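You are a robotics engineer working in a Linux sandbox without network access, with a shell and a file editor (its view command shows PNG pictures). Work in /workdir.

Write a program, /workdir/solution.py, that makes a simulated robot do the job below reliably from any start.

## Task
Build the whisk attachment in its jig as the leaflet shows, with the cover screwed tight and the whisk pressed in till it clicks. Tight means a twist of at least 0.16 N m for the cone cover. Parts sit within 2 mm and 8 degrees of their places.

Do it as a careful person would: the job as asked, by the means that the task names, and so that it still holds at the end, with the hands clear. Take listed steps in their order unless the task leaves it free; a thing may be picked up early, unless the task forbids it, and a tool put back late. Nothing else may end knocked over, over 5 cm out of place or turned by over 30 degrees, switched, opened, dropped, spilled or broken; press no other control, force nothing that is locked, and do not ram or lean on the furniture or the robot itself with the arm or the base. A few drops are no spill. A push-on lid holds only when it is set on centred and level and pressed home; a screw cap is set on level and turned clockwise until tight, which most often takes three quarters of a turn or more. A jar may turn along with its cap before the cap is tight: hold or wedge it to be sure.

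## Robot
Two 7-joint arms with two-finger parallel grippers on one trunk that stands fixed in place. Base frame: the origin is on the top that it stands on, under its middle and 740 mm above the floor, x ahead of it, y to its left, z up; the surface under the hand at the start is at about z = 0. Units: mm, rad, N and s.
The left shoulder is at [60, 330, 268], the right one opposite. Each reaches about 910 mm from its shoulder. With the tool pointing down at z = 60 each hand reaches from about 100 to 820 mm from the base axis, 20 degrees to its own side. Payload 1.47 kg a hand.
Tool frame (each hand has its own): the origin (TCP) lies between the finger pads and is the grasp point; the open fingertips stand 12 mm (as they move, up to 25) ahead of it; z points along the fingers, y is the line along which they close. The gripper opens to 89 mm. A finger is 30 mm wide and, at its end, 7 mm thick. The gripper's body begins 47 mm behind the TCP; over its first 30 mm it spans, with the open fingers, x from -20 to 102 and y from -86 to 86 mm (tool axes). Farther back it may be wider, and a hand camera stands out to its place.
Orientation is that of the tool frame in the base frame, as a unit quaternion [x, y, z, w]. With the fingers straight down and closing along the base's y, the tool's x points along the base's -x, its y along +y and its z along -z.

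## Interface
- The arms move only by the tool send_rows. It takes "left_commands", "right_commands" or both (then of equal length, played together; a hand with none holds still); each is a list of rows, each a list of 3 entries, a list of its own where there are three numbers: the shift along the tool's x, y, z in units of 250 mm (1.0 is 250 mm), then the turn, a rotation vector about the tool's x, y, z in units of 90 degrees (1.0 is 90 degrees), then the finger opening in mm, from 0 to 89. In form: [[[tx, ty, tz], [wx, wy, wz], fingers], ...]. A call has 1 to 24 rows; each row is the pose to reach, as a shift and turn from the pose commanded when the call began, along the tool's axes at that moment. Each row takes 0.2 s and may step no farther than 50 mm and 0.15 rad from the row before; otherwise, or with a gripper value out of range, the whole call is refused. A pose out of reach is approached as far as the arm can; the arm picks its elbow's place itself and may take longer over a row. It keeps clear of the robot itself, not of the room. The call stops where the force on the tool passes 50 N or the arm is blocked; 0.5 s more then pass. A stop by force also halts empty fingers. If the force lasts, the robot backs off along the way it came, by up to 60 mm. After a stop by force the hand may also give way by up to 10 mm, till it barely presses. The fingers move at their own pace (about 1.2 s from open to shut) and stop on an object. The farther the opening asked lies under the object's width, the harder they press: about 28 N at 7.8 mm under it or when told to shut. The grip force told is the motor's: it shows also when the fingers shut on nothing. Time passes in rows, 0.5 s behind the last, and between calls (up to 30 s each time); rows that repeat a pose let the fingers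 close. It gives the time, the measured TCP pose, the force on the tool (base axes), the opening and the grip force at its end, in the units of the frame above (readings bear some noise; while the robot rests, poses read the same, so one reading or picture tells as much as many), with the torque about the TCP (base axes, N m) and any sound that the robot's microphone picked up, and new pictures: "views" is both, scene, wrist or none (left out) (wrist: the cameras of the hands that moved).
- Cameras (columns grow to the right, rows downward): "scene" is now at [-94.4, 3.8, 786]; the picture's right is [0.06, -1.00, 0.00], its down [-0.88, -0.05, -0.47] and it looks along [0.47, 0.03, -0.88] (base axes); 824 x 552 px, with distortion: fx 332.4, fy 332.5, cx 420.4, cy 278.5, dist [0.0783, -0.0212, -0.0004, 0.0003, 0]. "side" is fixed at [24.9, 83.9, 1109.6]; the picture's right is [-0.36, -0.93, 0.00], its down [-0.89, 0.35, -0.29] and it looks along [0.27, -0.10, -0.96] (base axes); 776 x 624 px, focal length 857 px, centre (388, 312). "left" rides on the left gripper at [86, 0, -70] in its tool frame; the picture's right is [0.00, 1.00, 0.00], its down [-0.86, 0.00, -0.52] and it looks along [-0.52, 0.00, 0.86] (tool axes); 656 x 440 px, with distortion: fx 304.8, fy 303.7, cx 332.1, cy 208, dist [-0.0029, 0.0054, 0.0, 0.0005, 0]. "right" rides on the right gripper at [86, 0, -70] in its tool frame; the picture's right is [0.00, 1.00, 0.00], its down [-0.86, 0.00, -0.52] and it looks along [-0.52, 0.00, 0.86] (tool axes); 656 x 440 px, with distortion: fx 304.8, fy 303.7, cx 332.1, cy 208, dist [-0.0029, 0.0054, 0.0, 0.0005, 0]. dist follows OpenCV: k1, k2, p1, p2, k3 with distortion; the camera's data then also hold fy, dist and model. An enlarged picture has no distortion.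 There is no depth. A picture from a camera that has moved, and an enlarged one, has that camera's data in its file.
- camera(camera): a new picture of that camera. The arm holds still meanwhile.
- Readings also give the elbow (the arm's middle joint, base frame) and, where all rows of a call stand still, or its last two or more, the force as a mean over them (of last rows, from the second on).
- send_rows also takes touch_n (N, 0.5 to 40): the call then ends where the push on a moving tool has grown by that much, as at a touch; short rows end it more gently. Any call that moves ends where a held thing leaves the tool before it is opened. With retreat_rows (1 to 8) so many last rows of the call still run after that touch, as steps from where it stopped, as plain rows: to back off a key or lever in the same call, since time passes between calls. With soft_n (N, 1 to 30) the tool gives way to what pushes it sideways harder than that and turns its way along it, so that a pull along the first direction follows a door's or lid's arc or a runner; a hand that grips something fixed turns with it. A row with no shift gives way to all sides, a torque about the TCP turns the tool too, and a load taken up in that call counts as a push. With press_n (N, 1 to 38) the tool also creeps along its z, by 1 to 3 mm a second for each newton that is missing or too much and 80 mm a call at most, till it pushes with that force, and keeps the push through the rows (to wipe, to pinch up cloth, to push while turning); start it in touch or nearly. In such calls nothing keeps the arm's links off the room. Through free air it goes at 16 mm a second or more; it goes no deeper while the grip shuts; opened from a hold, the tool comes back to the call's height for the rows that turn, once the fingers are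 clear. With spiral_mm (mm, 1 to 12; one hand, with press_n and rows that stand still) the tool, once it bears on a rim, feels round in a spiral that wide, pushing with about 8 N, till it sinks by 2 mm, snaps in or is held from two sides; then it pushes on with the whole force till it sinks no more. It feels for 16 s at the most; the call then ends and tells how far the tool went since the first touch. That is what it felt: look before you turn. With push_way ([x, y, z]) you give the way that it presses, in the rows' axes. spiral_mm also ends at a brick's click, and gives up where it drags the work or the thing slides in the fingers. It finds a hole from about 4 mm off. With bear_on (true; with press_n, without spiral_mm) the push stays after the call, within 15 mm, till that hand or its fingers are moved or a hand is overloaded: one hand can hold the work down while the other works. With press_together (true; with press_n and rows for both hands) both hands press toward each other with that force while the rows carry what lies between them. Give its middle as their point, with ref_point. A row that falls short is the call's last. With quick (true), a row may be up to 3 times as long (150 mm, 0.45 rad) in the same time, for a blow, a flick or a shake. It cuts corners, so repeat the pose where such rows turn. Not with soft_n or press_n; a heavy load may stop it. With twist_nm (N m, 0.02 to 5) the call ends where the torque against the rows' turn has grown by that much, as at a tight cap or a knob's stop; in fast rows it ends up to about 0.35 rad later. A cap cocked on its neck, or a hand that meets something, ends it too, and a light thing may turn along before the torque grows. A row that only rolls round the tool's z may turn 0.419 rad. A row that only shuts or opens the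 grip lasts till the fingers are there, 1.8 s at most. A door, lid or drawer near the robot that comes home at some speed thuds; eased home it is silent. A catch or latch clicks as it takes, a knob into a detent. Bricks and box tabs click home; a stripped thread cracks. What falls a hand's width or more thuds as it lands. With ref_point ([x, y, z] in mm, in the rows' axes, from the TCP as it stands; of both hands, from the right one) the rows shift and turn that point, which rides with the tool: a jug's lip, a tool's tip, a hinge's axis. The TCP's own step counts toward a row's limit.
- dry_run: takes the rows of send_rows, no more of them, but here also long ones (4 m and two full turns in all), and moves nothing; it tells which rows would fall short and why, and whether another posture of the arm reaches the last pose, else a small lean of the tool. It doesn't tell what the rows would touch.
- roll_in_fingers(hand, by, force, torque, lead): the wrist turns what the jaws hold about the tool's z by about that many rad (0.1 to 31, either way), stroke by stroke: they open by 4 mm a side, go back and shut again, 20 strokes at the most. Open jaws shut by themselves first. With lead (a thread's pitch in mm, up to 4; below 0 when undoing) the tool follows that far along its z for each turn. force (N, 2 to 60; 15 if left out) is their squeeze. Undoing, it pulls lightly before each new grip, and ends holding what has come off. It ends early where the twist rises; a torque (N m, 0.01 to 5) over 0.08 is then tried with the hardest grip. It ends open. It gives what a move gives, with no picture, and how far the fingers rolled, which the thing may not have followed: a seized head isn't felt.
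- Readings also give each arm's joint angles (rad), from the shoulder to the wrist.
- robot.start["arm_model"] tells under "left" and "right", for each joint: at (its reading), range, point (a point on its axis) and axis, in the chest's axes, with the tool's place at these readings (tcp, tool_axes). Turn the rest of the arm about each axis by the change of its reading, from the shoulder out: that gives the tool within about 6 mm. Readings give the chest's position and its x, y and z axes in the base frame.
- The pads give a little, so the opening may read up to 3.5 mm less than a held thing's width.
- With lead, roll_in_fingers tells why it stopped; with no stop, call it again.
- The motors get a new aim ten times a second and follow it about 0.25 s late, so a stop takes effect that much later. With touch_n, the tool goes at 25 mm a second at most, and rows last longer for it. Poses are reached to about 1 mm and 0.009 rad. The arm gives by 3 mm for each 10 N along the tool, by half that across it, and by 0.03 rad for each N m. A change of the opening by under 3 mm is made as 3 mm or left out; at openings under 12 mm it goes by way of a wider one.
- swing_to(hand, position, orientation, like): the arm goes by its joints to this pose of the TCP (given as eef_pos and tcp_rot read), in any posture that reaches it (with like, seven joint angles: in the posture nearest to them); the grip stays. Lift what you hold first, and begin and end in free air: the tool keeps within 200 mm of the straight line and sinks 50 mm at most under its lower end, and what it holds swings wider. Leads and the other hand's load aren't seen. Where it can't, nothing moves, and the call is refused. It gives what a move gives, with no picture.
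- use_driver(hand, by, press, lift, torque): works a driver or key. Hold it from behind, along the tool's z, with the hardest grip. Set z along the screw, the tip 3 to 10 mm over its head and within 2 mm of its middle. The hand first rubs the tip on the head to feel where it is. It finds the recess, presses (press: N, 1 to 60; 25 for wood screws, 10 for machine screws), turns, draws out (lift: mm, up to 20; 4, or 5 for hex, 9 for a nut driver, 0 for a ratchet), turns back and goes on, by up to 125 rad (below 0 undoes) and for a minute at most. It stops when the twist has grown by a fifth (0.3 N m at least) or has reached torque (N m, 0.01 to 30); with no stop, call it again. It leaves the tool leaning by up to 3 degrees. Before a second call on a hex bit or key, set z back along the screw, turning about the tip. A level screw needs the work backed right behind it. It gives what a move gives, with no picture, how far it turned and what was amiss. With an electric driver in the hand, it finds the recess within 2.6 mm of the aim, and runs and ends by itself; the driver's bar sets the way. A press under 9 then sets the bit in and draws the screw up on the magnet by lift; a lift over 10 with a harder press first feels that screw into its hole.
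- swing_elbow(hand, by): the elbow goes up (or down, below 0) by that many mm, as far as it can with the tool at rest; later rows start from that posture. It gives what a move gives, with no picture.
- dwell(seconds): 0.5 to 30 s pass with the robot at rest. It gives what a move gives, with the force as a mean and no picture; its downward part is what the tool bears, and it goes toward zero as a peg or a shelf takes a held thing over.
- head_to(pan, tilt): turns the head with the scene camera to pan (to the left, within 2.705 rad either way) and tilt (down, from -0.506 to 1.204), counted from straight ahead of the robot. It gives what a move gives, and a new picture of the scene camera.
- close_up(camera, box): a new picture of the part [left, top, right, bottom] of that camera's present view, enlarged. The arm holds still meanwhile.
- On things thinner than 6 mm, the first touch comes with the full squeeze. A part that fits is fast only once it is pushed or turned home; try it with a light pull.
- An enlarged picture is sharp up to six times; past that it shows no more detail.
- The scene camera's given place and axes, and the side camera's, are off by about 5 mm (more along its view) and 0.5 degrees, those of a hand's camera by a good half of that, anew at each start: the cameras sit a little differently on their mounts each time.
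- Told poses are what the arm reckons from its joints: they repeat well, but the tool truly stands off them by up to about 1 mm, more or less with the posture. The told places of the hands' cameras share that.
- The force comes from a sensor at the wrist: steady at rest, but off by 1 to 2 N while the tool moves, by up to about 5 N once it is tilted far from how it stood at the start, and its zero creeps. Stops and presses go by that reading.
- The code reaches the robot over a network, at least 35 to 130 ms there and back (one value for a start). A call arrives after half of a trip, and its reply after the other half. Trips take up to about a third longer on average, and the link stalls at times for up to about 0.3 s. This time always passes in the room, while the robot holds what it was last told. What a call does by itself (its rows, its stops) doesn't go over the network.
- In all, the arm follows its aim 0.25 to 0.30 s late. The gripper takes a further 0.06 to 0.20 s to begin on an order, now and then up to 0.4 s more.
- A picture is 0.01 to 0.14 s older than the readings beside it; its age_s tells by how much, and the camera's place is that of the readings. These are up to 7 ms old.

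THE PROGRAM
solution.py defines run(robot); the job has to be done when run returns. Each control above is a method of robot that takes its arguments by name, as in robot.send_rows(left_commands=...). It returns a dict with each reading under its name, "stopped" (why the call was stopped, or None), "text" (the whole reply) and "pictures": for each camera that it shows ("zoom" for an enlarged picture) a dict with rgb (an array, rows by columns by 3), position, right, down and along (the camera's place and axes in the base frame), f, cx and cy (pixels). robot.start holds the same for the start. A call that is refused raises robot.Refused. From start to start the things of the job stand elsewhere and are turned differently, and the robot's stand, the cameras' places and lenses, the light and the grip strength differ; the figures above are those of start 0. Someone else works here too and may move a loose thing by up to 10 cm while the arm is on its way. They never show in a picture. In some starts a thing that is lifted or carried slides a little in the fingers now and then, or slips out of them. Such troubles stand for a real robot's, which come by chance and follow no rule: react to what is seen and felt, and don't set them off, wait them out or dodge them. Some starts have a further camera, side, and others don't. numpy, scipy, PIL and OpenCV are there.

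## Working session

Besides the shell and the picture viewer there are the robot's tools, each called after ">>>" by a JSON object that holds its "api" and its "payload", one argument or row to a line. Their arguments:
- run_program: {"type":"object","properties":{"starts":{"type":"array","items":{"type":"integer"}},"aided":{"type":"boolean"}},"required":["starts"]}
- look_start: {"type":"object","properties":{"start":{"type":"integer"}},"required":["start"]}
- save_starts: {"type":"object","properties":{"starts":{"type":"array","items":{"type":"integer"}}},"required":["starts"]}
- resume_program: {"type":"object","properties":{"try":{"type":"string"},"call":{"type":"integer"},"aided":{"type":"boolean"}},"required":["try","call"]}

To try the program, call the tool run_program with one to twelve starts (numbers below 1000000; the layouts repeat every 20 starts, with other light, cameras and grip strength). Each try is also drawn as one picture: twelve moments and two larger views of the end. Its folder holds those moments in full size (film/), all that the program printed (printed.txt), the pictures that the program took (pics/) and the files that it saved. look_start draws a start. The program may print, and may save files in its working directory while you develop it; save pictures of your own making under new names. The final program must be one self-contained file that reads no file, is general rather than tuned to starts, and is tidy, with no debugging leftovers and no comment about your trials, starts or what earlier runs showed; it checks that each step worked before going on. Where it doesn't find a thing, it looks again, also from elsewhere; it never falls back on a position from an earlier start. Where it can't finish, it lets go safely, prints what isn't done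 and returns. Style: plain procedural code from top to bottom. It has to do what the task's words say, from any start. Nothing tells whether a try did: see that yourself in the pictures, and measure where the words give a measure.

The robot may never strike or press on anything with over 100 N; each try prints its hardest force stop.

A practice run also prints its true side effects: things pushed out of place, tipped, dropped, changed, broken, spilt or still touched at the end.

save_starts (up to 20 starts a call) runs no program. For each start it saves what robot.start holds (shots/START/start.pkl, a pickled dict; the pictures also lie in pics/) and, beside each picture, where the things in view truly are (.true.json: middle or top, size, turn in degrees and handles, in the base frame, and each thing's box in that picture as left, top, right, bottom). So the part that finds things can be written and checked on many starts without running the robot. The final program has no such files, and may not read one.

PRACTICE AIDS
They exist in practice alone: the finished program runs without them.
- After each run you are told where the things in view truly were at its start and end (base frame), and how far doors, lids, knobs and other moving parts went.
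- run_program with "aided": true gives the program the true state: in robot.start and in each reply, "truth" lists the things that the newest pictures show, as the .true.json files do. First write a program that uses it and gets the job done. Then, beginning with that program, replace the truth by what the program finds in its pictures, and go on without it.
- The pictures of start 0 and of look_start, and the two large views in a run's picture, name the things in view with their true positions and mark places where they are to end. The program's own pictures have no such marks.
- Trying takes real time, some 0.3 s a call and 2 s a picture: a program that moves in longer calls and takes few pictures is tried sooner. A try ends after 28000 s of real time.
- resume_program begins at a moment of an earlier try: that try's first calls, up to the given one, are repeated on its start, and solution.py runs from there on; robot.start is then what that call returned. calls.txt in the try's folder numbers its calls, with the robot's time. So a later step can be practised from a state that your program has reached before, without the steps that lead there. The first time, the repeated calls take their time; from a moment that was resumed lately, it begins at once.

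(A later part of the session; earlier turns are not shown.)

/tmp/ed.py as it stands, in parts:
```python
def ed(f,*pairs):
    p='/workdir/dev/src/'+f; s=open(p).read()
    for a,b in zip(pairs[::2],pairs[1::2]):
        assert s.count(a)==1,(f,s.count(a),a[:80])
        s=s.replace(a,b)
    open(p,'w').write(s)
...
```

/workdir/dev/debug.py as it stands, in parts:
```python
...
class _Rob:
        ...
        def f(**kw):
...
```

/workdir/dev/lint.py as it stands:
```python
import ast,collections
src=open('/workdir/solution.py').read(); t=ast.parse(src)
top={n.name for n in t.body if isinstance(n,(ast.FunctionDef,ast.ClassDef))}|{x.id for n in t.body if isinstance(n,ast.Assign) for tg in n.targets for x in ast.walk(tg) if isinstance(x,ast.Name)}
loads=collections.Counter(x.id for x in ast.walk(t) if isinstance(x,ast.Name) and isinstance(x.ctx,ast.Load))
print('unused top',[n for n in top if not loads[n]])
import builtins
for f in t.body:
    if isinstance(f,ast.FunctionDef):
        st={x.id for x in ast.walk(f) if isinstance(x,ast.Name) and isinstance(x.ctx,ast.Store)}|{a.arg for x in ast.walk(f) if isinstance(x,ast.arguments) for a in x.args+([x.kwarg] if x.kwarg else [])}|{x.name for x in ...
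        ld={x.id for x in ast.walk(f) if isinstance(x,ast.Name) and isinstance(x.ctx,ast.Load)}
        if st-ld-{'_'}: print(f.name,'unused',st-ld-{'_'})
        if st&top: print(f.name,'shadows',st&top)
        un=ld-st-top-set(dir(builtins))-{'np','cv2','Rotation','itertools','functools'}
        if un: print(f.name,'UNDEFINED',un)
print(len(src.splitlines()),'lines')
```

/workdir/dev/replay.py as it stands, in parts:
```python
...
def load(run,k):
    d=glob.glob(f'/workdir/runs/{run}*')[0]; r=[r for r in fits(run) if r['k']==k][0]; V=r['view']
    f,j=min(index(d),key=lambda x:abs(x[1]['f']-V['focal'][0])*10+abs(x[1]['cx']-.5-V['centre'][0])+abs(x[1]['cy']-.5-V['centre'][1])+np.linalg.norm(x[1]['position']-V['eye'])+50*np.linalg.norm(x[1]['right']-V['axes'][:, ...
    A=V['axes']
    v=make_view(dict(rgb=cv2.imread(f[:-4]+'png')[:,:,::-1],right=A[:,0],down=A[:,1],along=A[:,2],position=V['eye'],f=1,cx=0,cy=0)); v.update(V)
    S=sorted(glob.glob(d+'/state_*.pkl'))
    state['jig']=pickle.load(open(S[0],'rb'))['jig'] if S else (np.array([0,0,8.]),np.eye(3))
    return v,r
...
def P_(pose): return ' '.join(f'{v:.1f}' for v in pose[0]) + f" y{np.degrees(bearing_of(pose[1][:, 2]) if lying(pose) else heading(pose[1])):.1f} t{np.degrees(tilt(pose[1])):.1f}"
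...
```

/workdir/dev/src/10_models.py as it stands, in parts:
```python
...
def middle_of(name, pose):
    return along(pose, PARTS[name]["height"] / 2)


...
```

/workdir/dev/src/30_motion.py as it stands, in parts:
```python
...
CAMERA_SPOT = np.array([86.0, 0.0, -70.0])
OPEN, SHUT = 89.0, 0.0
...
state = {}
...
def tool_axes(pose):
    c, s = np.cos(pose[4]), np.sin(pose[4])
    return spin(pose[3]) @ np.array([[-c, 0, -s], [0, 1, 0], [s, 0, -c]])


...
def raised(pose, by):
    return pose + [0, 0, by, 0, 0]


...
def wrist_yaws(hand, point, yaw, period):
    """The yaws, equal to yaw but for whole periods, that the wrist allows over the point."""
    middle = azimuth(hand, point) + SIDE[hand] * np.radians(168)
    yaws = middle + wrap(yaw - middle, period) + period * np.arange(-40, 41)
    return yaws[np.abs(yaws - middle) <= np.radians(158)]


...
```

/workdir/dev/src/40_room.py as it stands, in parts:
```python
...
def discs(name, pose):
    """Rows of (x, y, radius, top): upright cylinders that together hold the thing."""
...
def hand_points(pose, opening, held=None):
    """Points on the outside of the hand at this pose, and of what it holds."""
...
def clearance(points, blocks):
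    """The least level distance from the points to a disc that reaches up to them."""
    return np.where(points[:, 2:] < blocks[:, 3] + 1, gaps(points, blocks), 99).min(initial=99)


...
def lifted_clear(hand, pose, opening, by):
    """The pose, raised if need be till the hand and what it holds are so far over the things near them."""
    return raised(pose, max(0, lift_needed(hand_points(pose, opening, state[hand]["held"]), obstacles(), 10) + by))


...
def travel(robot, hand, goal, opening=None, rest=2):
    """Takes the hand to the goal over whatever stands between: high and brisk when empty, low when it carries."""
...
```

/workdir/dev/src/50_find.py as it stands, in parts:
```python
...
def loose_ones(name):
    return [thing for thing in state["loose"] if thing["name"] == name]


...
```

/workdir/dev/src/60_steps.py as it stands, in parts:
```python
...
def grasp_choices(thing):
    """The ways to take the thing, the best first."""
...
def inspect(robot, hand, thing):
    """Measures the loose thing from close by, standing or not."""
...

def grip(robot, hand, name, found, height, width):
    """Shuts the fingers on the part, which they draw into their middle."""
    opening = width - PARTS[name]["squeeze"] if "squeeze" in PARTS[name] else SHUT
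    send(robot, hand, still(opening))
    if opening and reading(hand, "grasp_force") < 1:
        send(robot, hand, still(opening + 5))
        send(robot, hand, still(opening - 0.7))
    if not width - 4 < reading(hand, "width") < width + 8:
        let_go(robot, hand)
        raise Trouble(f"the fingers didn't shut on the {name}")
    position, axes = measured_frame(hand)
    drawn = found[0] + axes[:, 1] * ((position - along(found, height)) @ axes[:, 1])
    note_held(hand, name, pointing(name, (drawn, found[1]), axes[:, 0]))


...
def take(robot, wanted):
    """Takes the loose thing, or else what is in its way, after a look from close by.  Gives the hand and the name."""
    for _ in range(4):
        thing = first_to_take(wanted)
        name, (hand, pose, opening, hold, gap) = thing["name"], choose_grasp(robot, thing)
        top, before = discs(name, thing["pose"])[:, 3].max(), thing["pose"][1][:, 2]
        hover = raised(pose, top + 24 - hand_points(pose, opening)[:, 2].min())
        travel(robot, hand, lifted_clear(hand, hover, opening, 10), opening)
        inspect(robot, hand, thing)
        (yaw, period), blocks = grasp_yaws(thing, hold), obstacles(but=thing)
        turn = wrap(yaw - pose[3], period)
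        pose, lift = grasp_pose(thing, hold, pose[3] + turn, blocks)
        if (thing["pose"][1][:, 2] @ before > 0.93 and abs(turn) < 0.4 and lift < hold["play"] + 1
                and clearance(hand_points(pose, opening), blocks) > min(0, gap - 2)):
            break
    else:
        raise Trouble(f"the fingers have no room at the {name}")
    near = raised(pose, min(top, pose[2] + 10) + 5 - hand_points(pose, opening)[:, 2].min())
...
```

```bash
cd /workdir; export OMP_NUM_THREADS=1; cat dev/ed.py; cat > tmp/e.py <<'E'
exec(open('dev/ed.py').read())
ed('60_steps.py',
'''def grip(robot, hand, name, found, height, width):''',
'''def viewpoint(hand, hover, thing):
    """The pose over the thing or, where the fitted parts hide it from there, the least turned one that shows it."""
    spot = middle_of(thing["name"], thing["pose"])
    stack = np.vstack([np.zeros((0, 4))] + [discs(other["name"], other["pose"]) for other in state["fitted"]])
    yaws = sorted(wrist_yaws(hand, spot, hover[3], 0.6), key=lambda yaw: abs(yaw - hover[3]))
    for pose in [hover] + [lifted_clear(hand, np.r_[spot[:2], hover[2], yaw, 0], OPEN, 10) for yaw in yaws[1:5]]:
        if clearance(np.linspace(spot, pose[:3] + tool_axes(pose) @ CAMERA_SPOT, 20)[4:], stack) > 6:
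            return pose
    return hover


def grip(robot, hand, name, found, height, width):''',
'''        travel(robot, hand, lifted_clear(hand, hover, opening, 10), opening)
        inspect(robot, hand, thing)
''',
'''        hover = lifted_clear(hand, hover, opening, 10)
        look = viewpoint(hand, hover, thing)
        travel(robot, hand, look, opening)
        inspect(robot, hand, thing)
        if look is not hover:
            travel(robot, hand, hover, opening)
''')
E
python tmp/e.py; cat > tmp/q2.py <<'E'
exec(open('dev/replay.py').read())
S=sorted(glob.glob('runs/054_start223/state_*.pkl'),key=lambda f:int(f.split('_')[-1][:-4])); print(S)
s=pickle.load(open([f for f in S if '273' in f][0],'rb')); state.update(s)
thing=loose_ones('spacer')[0]; print(P_(thing['pose']))
thing['pose']=(np.array([343.2,-9.5,0]),np.eye(3))
for c in grasp_choices(thing)[:8]:
    pose,opening,hand=c['pose'],c['opening'],c['hand']
    top=discs('spacer',thing['pose'])[:,3].max()
    hover=lifted_clear(hand,raised(pose, top + 24 - hand_points(pose, opening)[:, 2].min()),opening,10)
    look=viewpoint(hand,hover,thing)
    print(hand,round(c['cost']),round(c['gap'],1),np.round(hover,2),look is hover,np.round(look,2))
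E
python tmp/q2.py
```

```text
def ed(f,*pairs):
    p='/workdir/dev/src/'+f; s=open(p).read()
    for a,b in zip(pairs[::2],pairs[1::2]):
        assert s.count(a)==1,(f,s.count(a),a[:80])
        s=s.replace(a,b)
    open(p,'w').write(s)
def fn(f,name,new):
    import re
    p='/workdir/dev/src/'+f; s=open(p).read()
    m=re.search(r'^def '+name+r'\(.*?(?=^\n\n(?:def |# -|class |[A-Z_]+ =)|\Z)',s,re.S|re.M); assert m,name
    s=s[:m.start()]+new.strip('\n')+'\n'+s[m.end():] if new.strip() else s[:m.start()]+s[m.end()+2:]
    open(p,'w').write(s)
['runs/054_start223/state_47.pkl', 'runs/054_start223/state_66.pkl', 'runs/054_start223/state_69.pkl', 'runs/054_start223/state_89.pkl', 'runs/054_start223/state_119.pkl', 'runs/054_start223/state_136.pkl', 'runs/054_start223/state_153.pkl', 'runs/054_start223/state_172.pkl', 'runs/054_start223/state_189.pkl', 'runs/054_start223/state_208.pkl', 'runs/054_start223/state_227.pkl', 'runs/054_start223/state_243.pkl', 'runs/054_start223/state_252.pkl', 'runs/054_start223/state_273.pkl', 'runs/054_start223/state_282.pkl', 'runs/054_start223/state_309.pkl', 'runs/054_start223/state_315.pkl', 'runs/054_start223/state_440.pkl', 'runs/054_start223/state_554.pkl']
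343.6 -11.0 5.3 y167.5 t36.1
right 135 2.2 [ 3.4407e+02 -9.5800e+00  6.3850e+01 -1.0000e-01 -2.0000e-01] False [343.2   -9.5   63.85   0.5    0.  ]
left 137 2.2 [ 3.4407e+02 -9.5800e+00  6.3850e+01 -1.0000e-01 -2.0000e-01] False [343.2   -9.5   63.85  -0.7    0.  ]
right 145 2.2 [ 3.4407e+02 -9.5800e+00  6.3850e+01 -1.0000e-01 -2.0000e-01] False [343.2   -9.5   63.85   0.5    0.  ]
left 147 2.2 [ 3.4407e+02 -9.5800e+00  6.3850e+01 -1.0000e-01 -2.0000e-01] False [343.2   -9.5   63.85  -0.7    0.  ]
left 155 2.1 [344.34  -9.99  60.64   2.73   0.4 ] True [344.34  -9.99  60.64   2.73   0.4 ]
left 157 4.2 [344.34  -9.99  60.95   2.73   0.4 ] True [344.34  -9.99  60.95   2.73   0.4 ]
right 157 2.1 [344.34  -9.99  60.64  -3.55   0.4 ] True [344.34  -9.99  60.64  -3.55   0.4 ]
right 159 4.2 [344.34  -9.99  60.95  -3.55   0.4 ] True [344.34  -9.99  60.95  -3.55   0.4 ]
```

```bash
cd /workdir; export OMP_NUM_THREADS=1; cat > tmp/e.py <<'E'
exec(open('dev/ed.py').read())
ed('60_steps.py',
'def viewpoint(hand, hover, thing):','def viewpoint(hand, hover, opening, thing):',
'np.r_[spot[:2], hover[2], yaw, 0], OPEN, 10) for yaw in yaws[1:5]]','np.r_[spot[:2], hover[2], yaw, 0], opening, 10) for yaw in yaws[1:5]]',
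'look = viewpoint(hand, hover, thing)','look = viewpoint(hand, hover, opening, thing)')
E
python tmp/e.py; python dev/build.py --final; python dev/lint.py; timeout 500 python dev/mock.py 3 | tail -3; python dev/build.py; cat dev/debug.py | head -120
```

```text
unused top ['run']
2101 lines
    bearing right [140.9, -263.75, 30.42, -2.46, -0.4] 2 gap 55.4 room 6
    put bearing right [335.04, -324.38, 30.39, -1.64, -0.4]
Done: the cover is tight and the whisk has clicked in.

# ======== dev wrapper
import pickle, time, base64, traceback
_log = open('log.txt', 'w', buffering=1); _n = [0]; _rec = []; _quiet = [0]
def L(*a):
    print(f'[{_n[0]}]', *[np.round(x, 2).tolist() if isinstance(x, (np.ndarray, float)) else x for x in a], file=_log)
def P_(pose): return ' '.join(f'{v:.1f}' for v in pose[0]) + f" y{np.degrees(bearing_of(pose[1][:, 2]) if lying(pose) else heading(pose[1])):.1f} t{np.degrees(tilt(pose[1])):.1f}"
class _Rob:
    def __init__(s, r): s._r = r; s.start = r.start; s.Refused = r.Refused
    def __getattr__(s, k):
        def f(**kw):
            _n[0] += 1
            try: r = (k == 'send_rows' and '_inject' in globals() and _inject(s._r, kw)) or getattr(s._r, k)(**kw)
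            except s.Refused as e:
                L('REFUSED', k, str(e)[:300]); raise
            if k == 'dry_run': L('dry', r["text"][:420].replace('hand would fall short','').replace('no clear posture reaches the last pose from here','NP'))
            elif k not in ('close_up', 'camera'):
                h = kw.get('hand') or ('left' if 'left_commands' in kw else 'right')
                extra = [l for l in r['text'].split('\n') if not l.startswith(('time_s', 'left_', 'right_', 'chest', 'head pan')) and 'joints allow' not in l]
                extra = ' | '.join(extra).replace("the force on the tool changed by as much as was asked; the commanded pose now lies on the row's line, as far along as the tool got", 'TOUCH')
                m = measured_pose_of(r, h)
                L(k[:4], h[0], r['time_s'], *r[h + '_eef_pos'], m, 'F', *r[h + '_wrist_force'], 'T', r[h + '_wrist_torque'][2], 'q', *[round(x, 1) for x in r[h + '_joint angles']], 'g', r[h + '_grasp_force'], 'w', r[h + '_width'], ' '.join(f'{a[:5]}={b}' for a, b in kw.items() if isinstance(b, (int, float))), extra)
            return r
        return f
def measured_pose_of(r, h):
    a = Rotation.from_quat(r[h + '_tcp_rot']).as_matrix()
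    return f"y{np.degrees(np.arctan2(-a[0,1],a[1,1])):.1f} l{np.degrees(np.arctan2(a[2,0],-a[2,2])):.1f}"
_make_view = make_view
def make_view(picture, position=None):
    v = _make_view(picture, position); v['call'] = _n[0]; return v
_k = [0]
def _show(view, name, pose, out, share, a=(), k={}, tag='fit'):
    _k[0] += 1
    L('  ' + tag, _k[0], name, P_(out), 's', float(share))
    im = view['rgb'][:, :, ::-1].copy()
    e = seen_edges(view, name, out)
    if len(e):
        for u, v in project(view, e[:, :3] @ out[1].T + out[0]): cv2.circle(im, (int(u * 8), int(v * 8)), 6, (0, 255, 0), -1, cv2.LINE_AA, 3)
    cv2.putText(im, f'{_k[0]} c{_n[0]} {name} {share:.2f}', (100, 20), 0, 0.6, (0, 255, 255), 2)
    cv2.imwrite(f'fit{_k[0]:03d}.jpg', im)
    _rec.append(dict(k=_k[0], name=name, pose=pose, out=out, share=share, a=a, kw=k, view={q: view[q] for q in ('eye', 'axes', 'focal', 'centre', 'call', 'fingers', 'solids', 'bench') if q in view}))
_fit = fit
def fit(view, name, pose, *a, **k):
    out, share = _fit(view, name, pose, *a, **k)
    if not _quiet[0] and view['rgb'].shape[1] < 2000: _show(view, name, pose, out, share, a, k)
    return out, share
_search = search
def search(view, name, spot, radius, slant):
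    _quiet[0] += 1
    try: merit, pose = _search(view, name, spot, radius, slant)
    finally: _quiet[0] -= 1
    if view['rgb'].shape[1] < 2000: _show(view, name, pose, pose, merit, (spot, radius, slant), {}, 'srch')
    return merit, pose
_search_whisk = search_whisk
def search_whisk(view, *a):
    merit, pose = _search_whisk(view, *a)
    if view['rgb'].shape[1] < 2000: L('  srchw', P_(pose), float(merit))
    return merit, pose
_note_parts = note_parts
def note_parts(view, flat, free):
    t0 = time.process_time(); had = len(state['loose'])
    _note_parts(view, flat, free)
    im = view['rgb'][:, :, ::-1].copy()
    for t in state['loose']:
        e = seen_edges(view, t['name'], t['pose'])
        for u, v in project(view, e[:, :3] @ t['pose'][1].T + t['pose'][0]): cv2.circle(im, (int(u * 8), int(v * 8)), 5, (0, 255, 0), -1, cv2.LINE_AA, 3)
        cv2.putText(im, t['name'], tuple(int(x) for x in project(view, t['pose'][0]) + [15, 25]), 0, 0.7, (0, 255, 255), 2)
    cv2.imwrite(f'wide{_n[0]:04d}.jpg', im, [1, 80])
    pickle.dump(dict({q: w for q, w in view.items() if q not in ('image', 'fields')}, state={k: v for k, v in state.items() if k not in ('readings', 'plain')}, had=had), open(f'wide{_n[0]:04d}.pkl', 'wb'))
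    L('NOTED', f'{time.process_time() - t0:.0f}s', '; '.join(f"{t['name']} {t['pose'][0][0]:.0f} {t['pose'][0][1]:.0f}" + ('' if upright(t['pose']) else f" T{np.degrees(tilt(t['pose'][1])):.0f}") for t in state['loose'][had:]), 'MISSING', missing_parts())
def _traced(name):
    inner = globals()[name]
    def outer(*a, **k):
        L('>>', name, *[x['name'] if isinstance(x, dict) else x for x in a[1:] if isinstance(x, (str, dict, float, int))])
        return inner(*a, **k)
    globals()[name] = outer
for _f in 'survey look_around look_closely stroke_seal take put_down line_up screw_cover insert_whisk press_whisk_from_above look_in_place finish'.split(): _traced(_f)
def mark(tag):
    L('MARK', tag)
    pickle.dump({k: ({q: w for q, w in v.items() if q != 'pictures'} if k == 'readings' else np.uint8(np.minimum(v, 255)) if k == 'plain' else v) for k, v in state.items()}, open(f'state_{_n[0]}.pkl', 'wb'))
_next_step = next_step; _stuck = []
class _GiveUp(Exception): pass
def next_step(robot):
    try: _next_step(robot)
    except (Trouble, robot.Refused) as e:
        L('TROUBLE', str(e)[:300]); mark('trouble'); _stuck.append(len(state['fitted']))
        if 'nowhere' in str(e) or _stuck[-5:] == _stuck[-1:] * 5: raise _GiveUp()
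        raise
    mark(f"{len(state['fitted'])} fitted")
_run = run
def run(robot):
    r = _Rob(robot)
    try:
        if RESUME:
            import zlib
            state.update(pickle.loads(zlib.decompress(base64.b64decode(RESUME[1])))); _n[0] = RESUME[0]
            globals().get('resumed', work)(r)
        else:
            _run(r)
    except _GiveUp: print('GAVE UP')
    except Exception:
        L('CRASH', traceback.format_exc()); raise
    finally:
        pickle.dump(_rec, open('fits.pkl', 'wb'))
MOST_TROUBLES = 30
```

>>> {"api": "run_program", "payload": {
  "starts": [223,245,246,247,248,249,250,251,252,253,254,255]
}}

```text
start 223: the program ran to its end; ended at 724 s after 389 calls; force stops 0; side effects: none; picture: runs/055_start223/film.png
truly, at the start (base frame, mm): gearbox cup middle [149.0, 206.0, 12.0], turned 130.0 degrees; wide bush middle [355.0, 203.0, 4.0], turned -149.0 degrees; sun pinion middle [187.0, -11.0, 15.0], turned 89.0 degrees; planet carrier middle [271.0, -147.0, 11.0], turned -33.0 degrees; planet gear middle [199.0, 41.0, 5.0], turned -129.0 degrees; planet gear middle [336.0, 118.0, 5.0], turned 177.0 degrees; planet gear middle [215.0, -174.0, 5.0], turned -29.0 degrees; ring gear middle [289.0, 234.0, 9.0], turned 97.0 degrees; output spindle middle [255.0, 154.0, 20.0], turned 115.0 degrees; spacer middle [380.0, -15.0, 4.0], turned -27.0 degrees; spindle bearing middle [136.0, -262.0, 4.0], turned 167.0 degrees; cone cover middle [97.0, 53.0, 26.0], turned -169.0 degrees; splash seal middle [375.0, 295.0, 4.0], turned -77.0 degrees; balloon whisk middle [322.0, 59.0, 21.0], turned -180.0 degrees; leaflet middle [533.0, 25.0, 133.0], turned -91.0 degrees; whisk holder middle [350.0, -200.0,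 8.0], turned -90.0 degrees
truly, at the end (base frame, mm): gearbox cup middle [280.0, 0.0, 20.0], turned 89.0 degrees; wide bush middle [280.0, 0.0, 28.0], turned -147.0 degrees; sun pinion middle [281.0, 0.0, 32.0], turned 90.0 degrees; planet carrier middle [280.0, 0.0, 40.0], turned -5.0 degrees; planet gear middle [281.0, 13.0, 42.0], turned -95.0 degrees; planet gear middle [291.0, -8.0, 42.0], turned 175.0 degrees; planet gear middle [268.0, -6.0, 42.0], turned 0.0 degrees; ring gear middle [280.0, 0.0, 38.0], turned 96.0 degrees; output spindle middle [280.0, 0.0, 67.0], turned 115.0 degrees; spacer middle [280.0, -1.0, 59.0], turned -3.0 degrees; spindle bearing middle [280.0, -1.0, 67.0], turned -96.0 degrees; cone cover middle [280.0, 0.0, 50.0], turned 28.0 degrees; splash seal middle [280.0, 0.0, 80.0], turned -63.0 degrees; balloon whisk middle [280.0, 0.0, 154.0], turned -35.0 degrees; whisk holder middle [350.0, -200.0, 8.0], turned -90.0 degrees
Looking again: the carrier isn't where it was seen
Looking again: the bearing slipped out of the fingers
Done: the cover is tight and the whisk has clicked in.

start 245: the program ran to its end; ended at 593 s after 327 calls; force stops 0; side effects: none; picture: runs/055_start245/film.png
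truly, at the start (base frame, mm): gearbox cup middle [149.0, 31.0, 12.0], turned 2.0 degrees; wide bush middle [229.0, 178.0, 4.0], turned -176.0 degrees; sun pinion middle [334.0, -347.0, 15.0], turned 149.0 degrees; planet carrier middle [151.0, -128.0, 11.0], turned 30.0 degrees; planet gear middle [437.0, -343.0, 5.0], turned -62.0 degrees; planet gear middle [518.0, -266.0, 5.0], turned -175.0 degrees; planet gear middle [452.0, -375.0, 5.0], turned 90.0 degrees; ring gear middle [252.0, -14.0, 9.0], turned 172.0 degrees; output spindle middle [637.0, -396.0, 20.0], turned -33.0 degrees; spacer middle [255.0, -323.0, 4.0], turned 112.0 degrees; spindle bearing middle [338.0, -255.0, 4.0], turned -112.0 degrees; cone cover middle [232.0, -162.0, 26.0], turned 126.0 degrees; splash seal middle [304.0, 20.0, 4.0], turned 31.0 degrees; balloon whisk middle [342.0, -483.0, 15.0], turned -177.0 degrees; leaflet middle [555.0, 39.0, 133.0], turned -41.0 degrees; whisk holder middle [601.0, -247.0, 8.0], turned -45.0 degrees
truly, at the end (base frame, mm): gearbox cup middle [410.0, -156.0, 20.0], turned -46.0 degrees; wide bush middle [410.0, -156.0, 28.0], turned -151.0 degrees; sun pinion middle [410.0, -155.0, 32.0], turned 179.0 degrees; planet carrier middle [410.0, -156.0, 40.0], turned 29.0 degrees; planet gear middle [424.0, -156.0, 42.0], turned -61.0 degrees; planet gear middle [404.0, -144.0, 42.0], turned -151.0 degrees; planet gear middle [403.0, -167.0, 42.0], turned 70.0 degrees; ring gear middle [410.0, -156.0, 38.0], turned 164.0 degrees; output spindle middle [410.0, -156.0, 67.0], turned -91.0 degrees; spacer middle [410.0, -156.0, 59.0], turned 78.0 degrees; spindle bearing middle [410.0, -156.0, 67.0], turned -101.0 degrees; cone cover middle [410.0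, -156.0, 50.0], turned 128.0 degrees; splash seal middle [410.0, -156.0, 80.0], turned 33.0 degrees; balloon whisk middle [410.0, -156.0, 154.0], turned -66.0 degrees
Done: the cover is tight and the whisk has clicked in.

start 246: the program ran to its end; ended at 617 s after 343 calls; force stops 0; side effects: none; picture: runs/055_start246/film.png
truly, at the start (base frame, mm): gearbox cup middle [463.0, -12.0, 12.0], turned -10.0 degrees; wide bush middle [330.0, 74.0, 4.0], turned -147.0 degrees; sun pinion middle [335.0, -328.0, 15.0], turned -140.0 degrees; planet carrier middle [290.0, 163.0, 11.0], turned 115.0 degrees; planet gear middle [266.0, -223.0, 5.0], turned -23.0 degrees; planet gear middle [133.0, -233.0, 5.0], turned -29.0 degrees; planet gear middle [522.0, -315.0, 5.0], turned -168.0 degrees; ring gear middle [433.0, 254.0, 9.0], turned -4.0 degrees; output spindle middle [471.0, -91.0, 20.0], turned -23.0 degrees; spacer middle [127.0, -47.0, 4.0], turned -160.0 degrees; spindle bearing middle [388.0, -430.0, 4.0], turned -160.0 degrees; cone cover middle [472.0, 161.0, 26.0], turned 19.0 degrees; splash seal middle [219.0, 55.0, 4.0], turned -59.0 degrees; balloon whisk middle [308.0, -145.0, 15.0], turned -162.0 degrees; whisk holder middle [450.0, -300.0, 8.0], turned -90.0 degrees; leaflet middle [624.0, -80.0, 133.0], turned -90.0 degrees
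truly, at the end (base frame, mm): gearbox cup middle [380.0, -100.0, 20.0], turned -91.0 degrees; wide bush middle [380.0, -100.0, 28.0], turned -144.0 degrees; sun pinion middle [380.0, -100.0, 32.0], turned -134.0 degrees; planet carrier middle [380.0, -100.0, 40.0], turned 112.0 degrees; planet gear middle [382.0, -87.0, 42.0], turned -45.0 degrees; planet gear middle [368.0, -105.0, 42.0], turned 51.0 degrees; planet gear middle [391.0, -108.0, 42.0], turned 52.0 degrees; ring gear middle [380.0, -100.0, 38.0], turned -10.0 degrees; output spindle middle [381.0, -100.0, 67.0], turned -9.0 degrees; spacer middle [381.0, -100.0, 59.0], turned -116.0 degrees; spindle bearing middle [380.0, -100.0, 67.0], turned -168.0 degrees; cone cover middle [380.0, -100.0, 50.0], turned 36.0 degrees; splash seal middle [380.0, -100.0, 80.0], turned -62.0 degrees; balloon whisk middle [381.0, -100.0, 154.0], turned -147.0 degrees; whisk holder middle [450.0, -300.0, 8.0], turned -90.0 degrees
Done: the cover is tight and the whisk has clicked in.

start 247: the program ran to its end; ended at 783 s after 432 calls; force stops 0; side effects: none; picture: runs/055_start247/film.png
truly, at the start (base frame, mm): gearbox cup middle [144.0, 9.0, 12.0], turned -132.0 degrees; wide bush middle [345.0, 181.0, 4.0], turned 10.0 degrees; sun pinion middle [81.0, -252.0, 15.0], turned -54.0 degrees; planet carrier middle [352.0, 411.0, 11.0], turned 175.0 degrees; planet gear middle [223.0, -229.0, 5.0], turned 69.0 degrees; planet gear middle [264.0, -214.0, 5.0], turned -78.0 degrees; planet gear middle [416.0, -77.0, 5.0], turned -66.0 degrees; ring gear middle [407.0, 124.0, 9.0], turned -4.0 degrees; output spindle middle [214.0, 114.0, 20.0], turned 85.0 degrees; spacer middle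 [233.0, -161.0, 4.0], turned -36.0 degrees; spindle bearing middle [181.0, -277.0, 4.0], turned -35.0 degrees; cone cover middle [297.0, 278.0, 26.0], turned 100.0 degrees; splash seal middle [235.0, -25.0, 4.0], turned -90.0 degrees; balloon whisk middle [343.0, -308.0, 15.0], turned 20.0 degrees; leaflet middle [574.0, 20.0, 133.0], turned -90.0 degrees; whisk holder middle [400.0, -200.0, 8.0], turned -90.0 degrees
truly, at the end (base frame, mm): gearbox cup middle [330.0, 0.0, 20.0], turned -91.0 degrees; wide bush middle [330.0, 0.0, 28.0], turned 7.0 degrees; sun pinion middle [330.0, 0.0, 32.0], turned 68.0 degrees; planet carrier middle [330.0, 0.0, 40.0], turned 159.0 degrees; planet gear middle [325.0, -12.0, 42.0], turned 4.0 degrees; planet gear middle [322.0, 10.0, 42.0], turned -47.0 degrees; planet gear middle [343.0, 2.0, 42.0], turned -81.0 degrees; ring gear middle [330.0, 0.0, 38.0], turned 0.0 degrees; output spindle middle [330.0, 0.0, 67.0], turned 39.0 degrees; spacer middle [330.0, 0.0, 59.0], turned -36.0 degrees; spindle bearing middle [330.0, 0.0, 67.0], turned 53.0 degrees; cone cover middle [330.0, 0.0, 50.0], turned 113.0 degrees; splash seal middle [330.0, 0.0, 80.0], turned -89.0 degrees; balloon whisk middle [330.0, 0.0, 154.0], turned -87.0 degrees; whisk holder middle [400.0, -200.0, 8.0], turned -90.0 degrees
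Looking again: the arm didn't get to its place
Looking again: the sun pinion slipped out of the fingers
Looking again: the planet isn't where it was seen
Done: the cover is tight and the whisk has clicked in.

start 248: the program ran to its end; ended at 514 s after 320 calls; force stops 0; side effects: none; picture: runs/055_start248/film.png
truly, at the start (base frame, mm): gearbox cup middle [119.0, 112.0, 12.0], turned 118.0 degrees; wide bush middle [255.0, 61.0, 4.0], turned 73.0 degrees; sun pinion middle [468.0, 93.0, 15.0], turned -116.0 degrees; planet carrier middle [252.0, 401.0, 11.0], turned 81.0 degrees; planet gear middle [365.0, -53.0, 5.0], turned 168.0 degrees; planet gear middle [425.0, -59.0, 5.0], turned 98.0 degrees; planet gear middle [235.0, -5.0, 5.0], turned 91.0 degrees; ring gear middle [219.0, 231.0, 9.0], turned 88.0 degrees; output spindle middle [359.0, -157.0, 20.0], turned 48.0 degrees; spacer middle [448.0, -256.0, 4.0], turned -22.0 degrees; spindle bearing middle [302.0, -108.0, 4.0], turned 28.0 degrees; cone cover middle [448.0, 335.0, 26.0], turned 33.0 degrees; splash seal middle [237.0, 168.0, 4.0], turned 34.0 degrees; balloon whisk middle [490.0, -271.0, 16.0], turned 71.0 degrees; leaflet middle [625.0, 123.0, 133.0], turned -90.0 degrees; whisk holder middle [450.0, -150.0, 8.0], turned -90.0 degrees
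truly, at the end (base frame, mm): gearbox cup middle [380.0, 50.0, 20.0], turned 89.0 degrees; wide bush middle [380.0, 50.0, 28.0], turned 73.0 degrees; sun pinion middle [380.0, 50.0, 32.0], turned -122.0 degrees; planet carrier middle [380.0, 49.0, 40.0], turned 74.0 degrees; planet gear middle [390.0, 59.0, 42.0], turned -171.0 degrees; planet gear middle [368.0, 53.0, 42.0], turned 135.0 degrees; planet gear middle [384.0, 37.0, 42.0], turned 98.0 degrees; ring gear middle [380.0, 49.0, 38.0], turned 44.0 degrees; output spindle middle [380.0, 50.0, 67.0], turned 74.0 degrees; spacer middle [380.0, 50.0, 59.0], turned -9.0 degrees; spindle bearing middle [380.0, 50.0, 67.0], turned 30.0 degrees; cone cover middle [380.0, 50.0, 50.0], turned 39.0 degrees; splash seal middle [380.0, 50.0, 80.0], turned 39.0 degrees; balloon whisk middle [380.0, 50.0, 154.0], turned -42.0 degrees
Done: the cover is tight and the whisk has clicked in.

start 249: the program ran to its end; ended at 531 s after 319 calls; force stops 0; side effects: none; picture: runs/055_start249/film.png
truly, at the start (base frame, mm): gearbox cup middle [155.0, 119.0, 12.0], turned -63.0 degrees; wide bush middle [174.0, 20.0, 4.0], turned -74.0 degrees; sun pinion middle [303.0, -72.0, 15.0], turned -90.0 degrees; planet carrier middle [358.0, -32.0, 11.0], turned -136.0 degrees; planet gear middle [542.0, -292.0, 5.0], turned 134.0 degrees; planet gear middle [504.0, -175.0, 5.0], turned 159.0 degrees; planet gear middle [510.0, -124.0, 5.0], turned -125.0 degrees; ring gear middle [178.0, -139.0, 9.0], turned 148.0 degrees; output spindle middle [385.0, -269.0, 20.0], turned -55.0 degrees; spacer middle [253.0, -159.0, 4.0], turned -21.0 degrees; spindle bearing middle [490.0, -259.0, 4.0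], turned 12.0 degrees; cone cover middle [242.0, -24.0, 26.0], turned 12.0 degrees; splash seal middle [334.0, -202.0, 4.0], turned 31.0 degrees; balloon whisk middle [400.0, -467.0, 16.0], turned 25.0 degrees; leaflet middle [523.0, 69.0, 133.0], turned -46.0 degrees; whisk holder middle [601.0, -247.0, 8.0], turned -45.0 degrees
truly, at the end (base frame, mm): gearbox cup middle [410.0, -155.0, 20.0], turned -46.0 degrees; wide bush middle [410.0, -156.0, 28.0], turned -77.0 degrees; sun pinion middle [410.0, -156.0, 32.0], turned -97.0 degrees; planet carrier middle [411.0, -155.0, 40.0], turned -140.0 degrees; planet gear middle [420.0, -166.0, 42.0], turned 94.0 degrees; planet gear middle [416.0, -143.0, 42.0], turned 118.0 degrees; planet gear middle [397.0, -158.0, 42.0], turned -131.0 degrees; ring gear middle [411.0, -156.0, 38.0], turned 145.0 degrees; output spindle middle [411.0, -156.0, 67.0], turned -21.0 degrees; spacer middle [411.0, -156.0, 59.0], turned -24.0 degrees; spindle bearing middle [411.0, -156.0, 67.0], turned 5.0 degrees; cone cover middle [410.0, -155.0, 50.0], turned 22.0 degrees; splash seal middle [410.0, -156.0, 80.0], turned -28.0 degrees; balloon whisk middle [411.0, -156.0, 154.0], turned -87.0 degrees
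Done: the cover is tight and the whisk has clicked in.

start 250: the program ran to its end; ended at 605 s after 342 calls; force stops 0; side effects: none; picture: runs/055_start250/film.png
truly, at the start (base frame, mm): gearbox cup middle [399.0, 214.0, 12.0], turned -34.0 degrees; wide bush middle [442.0, 142.0, 4.0], turned 47.0 degrees; sun pinion middle [273.0, -71.0, 15.0], turned 57.0 degrees; planet carrier middle [207.0, -87.0, 11.0], turned 55.0 degrees; planet gear middle [384.0, -241.0, 5.0], turned -5.0 degrees; planet gear middle [332.0, 108.0, 5.0], turned -155.0 degrees; planet gear middle [481.0, 52.0, 5.0], turned -88.0 degrees; ring gear middle [169.0, -3.0, 9.0], turned -115.0 degrees; output spindle middle [214.0, 217.0, 20.0], turned 97.0 degrees; spacer middle [229.0, 107.0, 4.0], turned 29.0 degrees; spindle bearing middle [359.0, -331.0, 4.0], turned 94.0 degrees; cone cover middle [294.0, 189.0, 26.0], turned 48.0 degrees; splash seal middle [351.0, 355.0, 4.0], turned 8.0 degrees; balloon whisk middle [399.0, -85.0, 15.0], turned -103.0 degrees; leaflet middle [615.0, 8.0, 133.0], turned -90.0 degrees; whisk holder middle [450.0, -200.0, 8.0], turned -90.0 degrees
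truly, at the end (base frame, mm): gearbox cup middle [380.0, 0.0, 20.0], turned -91.0 degrees; wide bush middle [380.0, 0.0, 28.0], turned 44.0 degrees; sun pinion middle [380.0, 0.0, 32.0], turned 47.0 degrees; planet carrier middle [380.0, 0.0, 40.0], turned 53.0 degrees; planet gear middle [379.0, -13.0, 42.0], turned -59.0 degrees; planet gear middle [370.0, 8.0, 42.0], turned 173.0 degrees; planet gear middle [392.0, 5.0, 42.0], turned -32.0 degrees; ring gear middle [380.0, 0.0, 38.0], turned -104.0 degrees; output spindle middle [380.0, 0.0, 67.0], turned 53.0 degrees; spacer middle [381.0, 0.0, 59.0], turned 15.0 degrees; spindle bearing middle [380.0, 0.0, 67.0], turned 100.0 degrees; cone cover middle [380.0, 0.0, 50.0], turned 59.0 degrees; splash seal middle [380.0, 0.0, 80.0], turned 11.0 degrees; balloon whisk middle [380.0, 0.0, 154.0], turned -47.0 degrees; whisk holder middle [450.0, -200.0, 8.0], turned -90.0 degrees
Looking again: the seal isn't to be seen in the fingers
Done: the cover is tight and the whisk has clicked in.

start 251: the program ran to its end; ended at 552 s after 324 calls; force stops 0; side effects: none; picture: runs/055_start251/film.png
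truly, at the start (base frame, mm): gearbox cup middle [273.0, 295.0, 12.0], turned -11.0 degrees; wide bush middle [374.0, 271.0, 4.0], turned -61.0 degrees; sun pinion middle [119.0, -210.0, 15.0], turned 61.0 degrees; planet carrier middle [316.0, 75.0, 11.0], turned 154.0 degrees; planet gear middle [460.0, -35.0, 5.0], turned 164.0 degrees; planet gear middle [231.0, -87.0, 5.0], turned -111.0 degrees; planet gear middle [480.0, -76.0, 5.0], turned 100.0 degrees; ring gear middle [269.0, -12.0, 9.0], turned 99.0 degrees; output spindle middle [353.0, -191.0, 20.0], turned -15.0 degrees; spacer middle [405.0, -144.0, 4.0], turned 74.0 degrees; spindle bearing middle [454.0, -152.0, 4.0], turned 176.0 degrees; cone cover middle [483.0, 291.0, 26.0], turned -123.0 degrees; splash seal middle [345.0, 130.0, 4.0], turned -150.0 degrees; balloon whisk middle [223.0, -182.0, 16.0], turned -158.0 degrees; whisk holder middle [450.0, -250.0, 8.0], turned -90.0 degrees; leaflet middle [631.0, -42.0, 133.0], turned -91.0 degrees
truly, at the end (base frame, mm): gearbox cup middle [380.0, -50.0, 20.0], turned 89.0 degrees; wide bush middle [380.0, -51.0, 28.0], turned -61.0 degrees; sun pinion middle [380.0, -51.0, 32.0], turned 101.0 degrees; planet carrier middle [381.0, -51.0, 40.0], turned 149.0 degrees; planet gear middle [394.0, -51.0, 42.0], turned 138.0 degrees; planet gear middle [374.0, -63.0, 42.0], turned -67.0 degrees; planet gear middle [374.0, -39.0, 42.0], turned 136.0 degrees; ring gear middle [380.0, -51.0, 38.0], turned 96.0 degrees; output spindle middle [381.0, -50.0, 67.0], turned 29.0 degrees; spacer middle [381.0, -50.0, 59.0], turned 41.0 degrees; spindle bearing middle [381.0, -50.0, 67.0], turned -139.0 degrees; cone cover middle [380.0, -50.0, 50.0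], turned -121.0 degrees; splash seal middle [381.0, -51.0, 80.0], turned -143.0 degrees; balloon whisk middle [381.0, -50.0, 154.0], turned 87.0 degrees; whisk holder middle [450.0, -250.0, 8.0], turned -90.0 degrees
Done: the cover is tight and the whisk has clicked in.

start 252: the program ran to its end; ended at 583 s after 343 calls; force stops 0; side effects: none; picture: runs/055_start252/film.png
truly, at the start (base frame, mm): gearbox cup middle [290.0, 112.0, 12.0], turned -129.0 degrees; wide bush middle [273.0, 12.0, 4.0], turned -151.0 degrees; sun pinion middle [510.0, -397.0, 15.0], turned -166.0 degrees; planet carrier middle [221.0, -61.0, 11.0], turned 153.0 degrees; planet gear middle [411.0, -258.0, 5.0], turned -155.0 degrees; planet gear middle [191.0, -285.0, 5.0], turned 169.0 degrees; planet gear middle [289.0, -328.0, 5.0], turned 124.0 degrees; ring gear middle [127.0, 82.0, 9.0], turned 70.0 degrees; output spindle middle [501.0, -182.0, 20.0], turned 5.0 degrees; spacer middle [457.0, -7.0, 4.0], turned 16.0 degrees; spindle bearing middle [301.0, -102.0, 4.0], turned -113.0 degrees; cone cover middle [363.0, -317.0, 26.0], turned -172.0 degrees; splash seal middle [387.0, -41.0, 4.0], turned 16.0 degrees; balloon whisk middle [282.0, -184.0, 17.0], turned 153.0 degrees; whisk holder middle [450.0, -350.0, 8.0], turned -90.0 degrees; leaflet middle [633.0, -43.0, 133.0], turned -90.0 degrees
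truly, at the end (base frame, mm): gearbox cup middle [380.0, -150.0, 20.0], turned -91.0 degrees; wide bush middle [380.0, -150.0, 28.0], turned -146.0 degrees; sun pinion middle [380.0, -150.0, 32.0], turned -169.0 degrees; planet carrier middle [380.0, -150.0, 40.0], turned 156.0 degrees; planet gear middle [394.0, -148.0, 42.0], turned -154.0 degrees; planet gear middle [375.0, -162.0, 42.0], turned -55.0 degrees; planet gear middle [373.0, -139.0, 42.0], turned -179.0 degrees; ring gear middle [380.0, -150.0, 38.0], turned 113.0 degrees; output spindle middle [380.0, -150.0, 67.0], turned 36.0 degrees; spacer middle [380.0, -150.0, 59.0], turned 23.0 degrees; spindle bearing middle [380.0, -150.0, 67.0], turned -150.0 degrees; cone cover middle [380.0, -150.0, 50.0], turned -157.0 degrees; splash seal middle [380.0, -150.0, 80.0], turned 23.0 degrees; balloon whisk middle [380.0, -150.0, 154.0], turned -63.0 degrees; whisk holder middle [450.0, -350.0, 8.0], turned -90.0 degrees
Done: the cover is tight and the whisk has clicked in.

start 253: the program ran to its end; ended at 547 s after 349 calls; force stops 0; side effects: none; picture: runs/055_start253/film.png
truly, at the start (base frame, mm): gearbox cup middle [395.0, 300.0, 12.0], turned 58.0 degrees; wide bush middle [295.0, 42.0, 4.0], turned 50.0 degrees; sun pinion middle [463.0, 12.0, 15.0], turned 41.0 degrees; planet carrier middle [207.0, 35.0, 11.0], turned 21.0 degrees; planet gear middle [388.0, -198.0, 5.0], turned 63.0 degrees; planet gear middle [354.0, -155.0, 5.0], turned -52.0 degrees; planet gear middle [357.0, -107.0, 5.0], turned 162.0 degrees; ring gear middle [378.0, 121.0, 9.0], turned 162.0 degrees; output spindle middle [406.0, -311.0, 20.0], turned -121.0 degrees; spacer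 middle [254.0, -100.0, 4.0], turned 109.0 degrees; spindle bearing middle [107.0, -160.0, 4.0], turned -180.0 degrees; cone cover middle [95.0, 112.0, 26.0], turned 152.0 degrees; splash seal middle [301.0, -61.0, 4.0], turned -13.0 degrees; balloon whisk middle [425.0, -67.0, 20.0], turned 165.0 degrees; whisk holder middle [450.0, -200.0, 8.0], turned -90.0 degrees; leaflet middle [630.0, 18.0, 133.0], turned -91.0 degrees
truly, at the end (base frame, mm): gearbox cup middle [380.0, 0.0, 20.0], turned 89.0 degrees; wide bush middle [380.0, 0.0, 28.0], turned 59.0 degrees; sun pinion middle [380.0, 0.0, 32.0], turned 35.0 degrees; planet carrier middle [380.0, 0.0, 40.0], turned 26.0 degrees; planet gear middle [372.0, -11.0, 42.0], turned 73.0 degrees; planet gear middle [393.0, -1.0, 42.0], turned -72.0 degrees; planet gear middle [374.0, 12.0, 42.0], turned -170.0 degrees; ring gear middle [380.0, 0.0, 38.0], turned 171.0 degrees; output spindle middle [380.0, 0.0, 67.0], turned -94.0 degrees; spacer middle [380.0, 0.0, 59.0], turned 102.0 degrees; spindle bearing middle [380.0, 0.0, 67.0], turned -108.0 degrees; cone cover middle [380.0, 0.0, 50.0], turned 177.0 degrees; splash seal middle [380.0, 0.0, 80.0], turned -37.0 degrees; balloon whisk middle [380.0, 0.0, 154.0], turned -46.0 degrees; whisk holder middle [450.0, -200.0, 8.0], turned -90.0 degrees
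Done: the cover is tight and the whisk has clicked in.

start 254: the program ran to its end; ended at 728 s after 428 calls; force stops 0; side effects: none; picture: runs/055_start254/film.png
truly, at the start (base frame, mm): gearbox cup middle [176.0, 250.0, 12.0], turned 146.0 degrees; wide bush middle [181.0, 58.0, 4.0], turned 45.0 degrees; sun pinion middle [128.0, -9.0, 15.0], turned -111.0 degrees; planet carrier middle [81.0, 36.0, 11.0], turned -174.0 degrees; planet gear middle [389.0, 21.0, 5.0], turned -18.0 degrees; planet gear middle [159.0, -194.0, 5.0], turned -16.0 degrees; planet gear middle [196.0, -138.0, 5.0], turned -69.0 degrees; ring gear middle [244.0, 337.0, 9.0], turned 73.0 degrees; output spindle middle [243.0, 118.0, 20.0], turned 85.0 degrees; spacer middle [134.0, 51.0, 4.0], turned 23.0 degrees; spindle bearing middle [100.0, -183.0, 4.0], turned 157.0 degrees; cone cover middle [368.0, 287.0, 26.0], turned 89.0 degrees; splash seal middle [352.0, 104.0, 4.0], turned 125.0 degrees; balloon whisk middle [389.0, -48.0, 15.0], turned -2.0 degrees; leaflet middle [527.0, 32.0, 133.0], turned -91.0 degrees; whisk holder middle [350.0, -200.0, 8.0], turned -90.0 degrees
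truly, at the end (base frame, mm): gearbox cup middle [280.0, 0.0, 20.0], turned 89.0 degrees; wide bush middle [280.0, 0.0, 28.0], turned 36.0 degrees; sun pinion middle [280.0, 0.0, 32.0], turned 8.0 degrees; planet carrier middle [280.0, 0.0, 40.0], turned 29.0 degrees; planet gear middle [294.0, 0.0, 42.0], turned 20.0 degrees; planet gear middle [273.0, -11.0, 42.0], turned 53.0 degrees; planet gear middle [274.0, 12.0, 42.0], turned 19.0 degrees; ring gear middle [280.0, 0.0, 38.0], turned 104.0 degrees; output spindle middle [281.0, 1.0, 67.0], turned 29.0 degrees; spacer middle [281.0, 1.0, 59.0], turned -22.0 degrees; spindle bearing middle [280.0, 1.0, 67.0], turned -154.0 degrees; cone cover middle [280.0, 0.0, 50.0], turned 87.0 degrees; splash seal middle [281.0, 1.0, 80.0], turned 125.0 degrees; balloon whisk middle [281.0, 1.0, 154.0], turned -35.0 degrees; whisk holder middle [350.0, -200.0, 8.0], turned -90.0 degrees
Looking again: the planet slipped out of the fingers
Done: the cover is tight and the whisk has clicked in.

start 255: the program ran to its end; ended at 519 s after 315 calls; force stops 0; side effects: none; picture: runs/055_start255/film.png
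truly, at the start (base frame, mm): gearbox cup middle [351.0, 101.0, 12.0], turned 154.0 degrees; wide bush middle [145.0, 89.0, 4.0], turned -46.0 degrees; sun pinion middle [271.0, -238.0, 15.0], turned 42.0 degrees; planet carrier middle [200.0, 250.0, 11.0], turned 133.0 degrees; planet gear middle [301.0, -139.0, 5.0], turned 143.0 degrees; planet gear middle [471.0, -60.0, 5.0], turned -102.0 degrees; planet gear middle [346.0, -167.0, 5.0], turned 151.0 degrees; ring gear middle [222.0, -60.0, 9.0], turned 168.0 degrees; output spindle middle [379.0, -334.0, 20.0], turned 61.0 degrees; spacer middle [277.0, 17.0, 4.0], turned -161.0 degrees; spindle bearing middle [263.0, -353.0, 4.0], turned -143.0 degrees; cone cover middle [336.0, 288.0, 26.0], turned -143.0 degrees; splash seal middle [331.0, 206.0, 4.0], turned -157.0 degrees; balloon whisk middle [480.0, -424.0, 15.0], turned 44.0 degrees; leaflet middle [623.0, -76.0, 133.0], turned -87.0 degrees; whisk holder middle [450.0, -250.0, 8.0], turned -90.0 degrees
truly, at the end (base frame, mm): gearbox cup middle [380.0, -50.0, 20.0], turned 89.0 degrees; wide bush middle [380.0, -50.0, 28.0], turned -4.0 degrees; sun pinion middle [380.0, -50.0, 32.0], turned 38.0 degrees; planet carrier middle [380.0, -49.0, 40.0], turned -179.0 degrees; planet gear middle [369.0, -43.0, 42.0], turned 85.0 degrees; planet gear middle [392.0, -43.0, 42.0], turned -96.0 degrees; planet gear middle [380.0, -63.0, 42.0], turned 150.0 degrees; ring gear middle [380.0, -50.0, 38.0], turned 169.0 degrees; output spindle middle [381.0, -50.0, 67.0], turned 61.0 degrees; spacer middle [381.0, -50.0, 59.0], turned -155.0 degrees; spindle bearing middle [381.0, -50.0, 67.0], turned -154.0 degrees; cone cover middle [380.0, -50.0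, 50.0], turned -141.0 degrees; splash seal middle [380.0, -50.0, 80.0], turned -163.0 degrees; balloon whisk middle [381.0, -50.0, 154.0], turned -96.0 degrees; whisk holder middle [450.0, -250.0, 8.0], turned -90.0 degrees
Done: the cover is tight and the whisk has clicked in.
```

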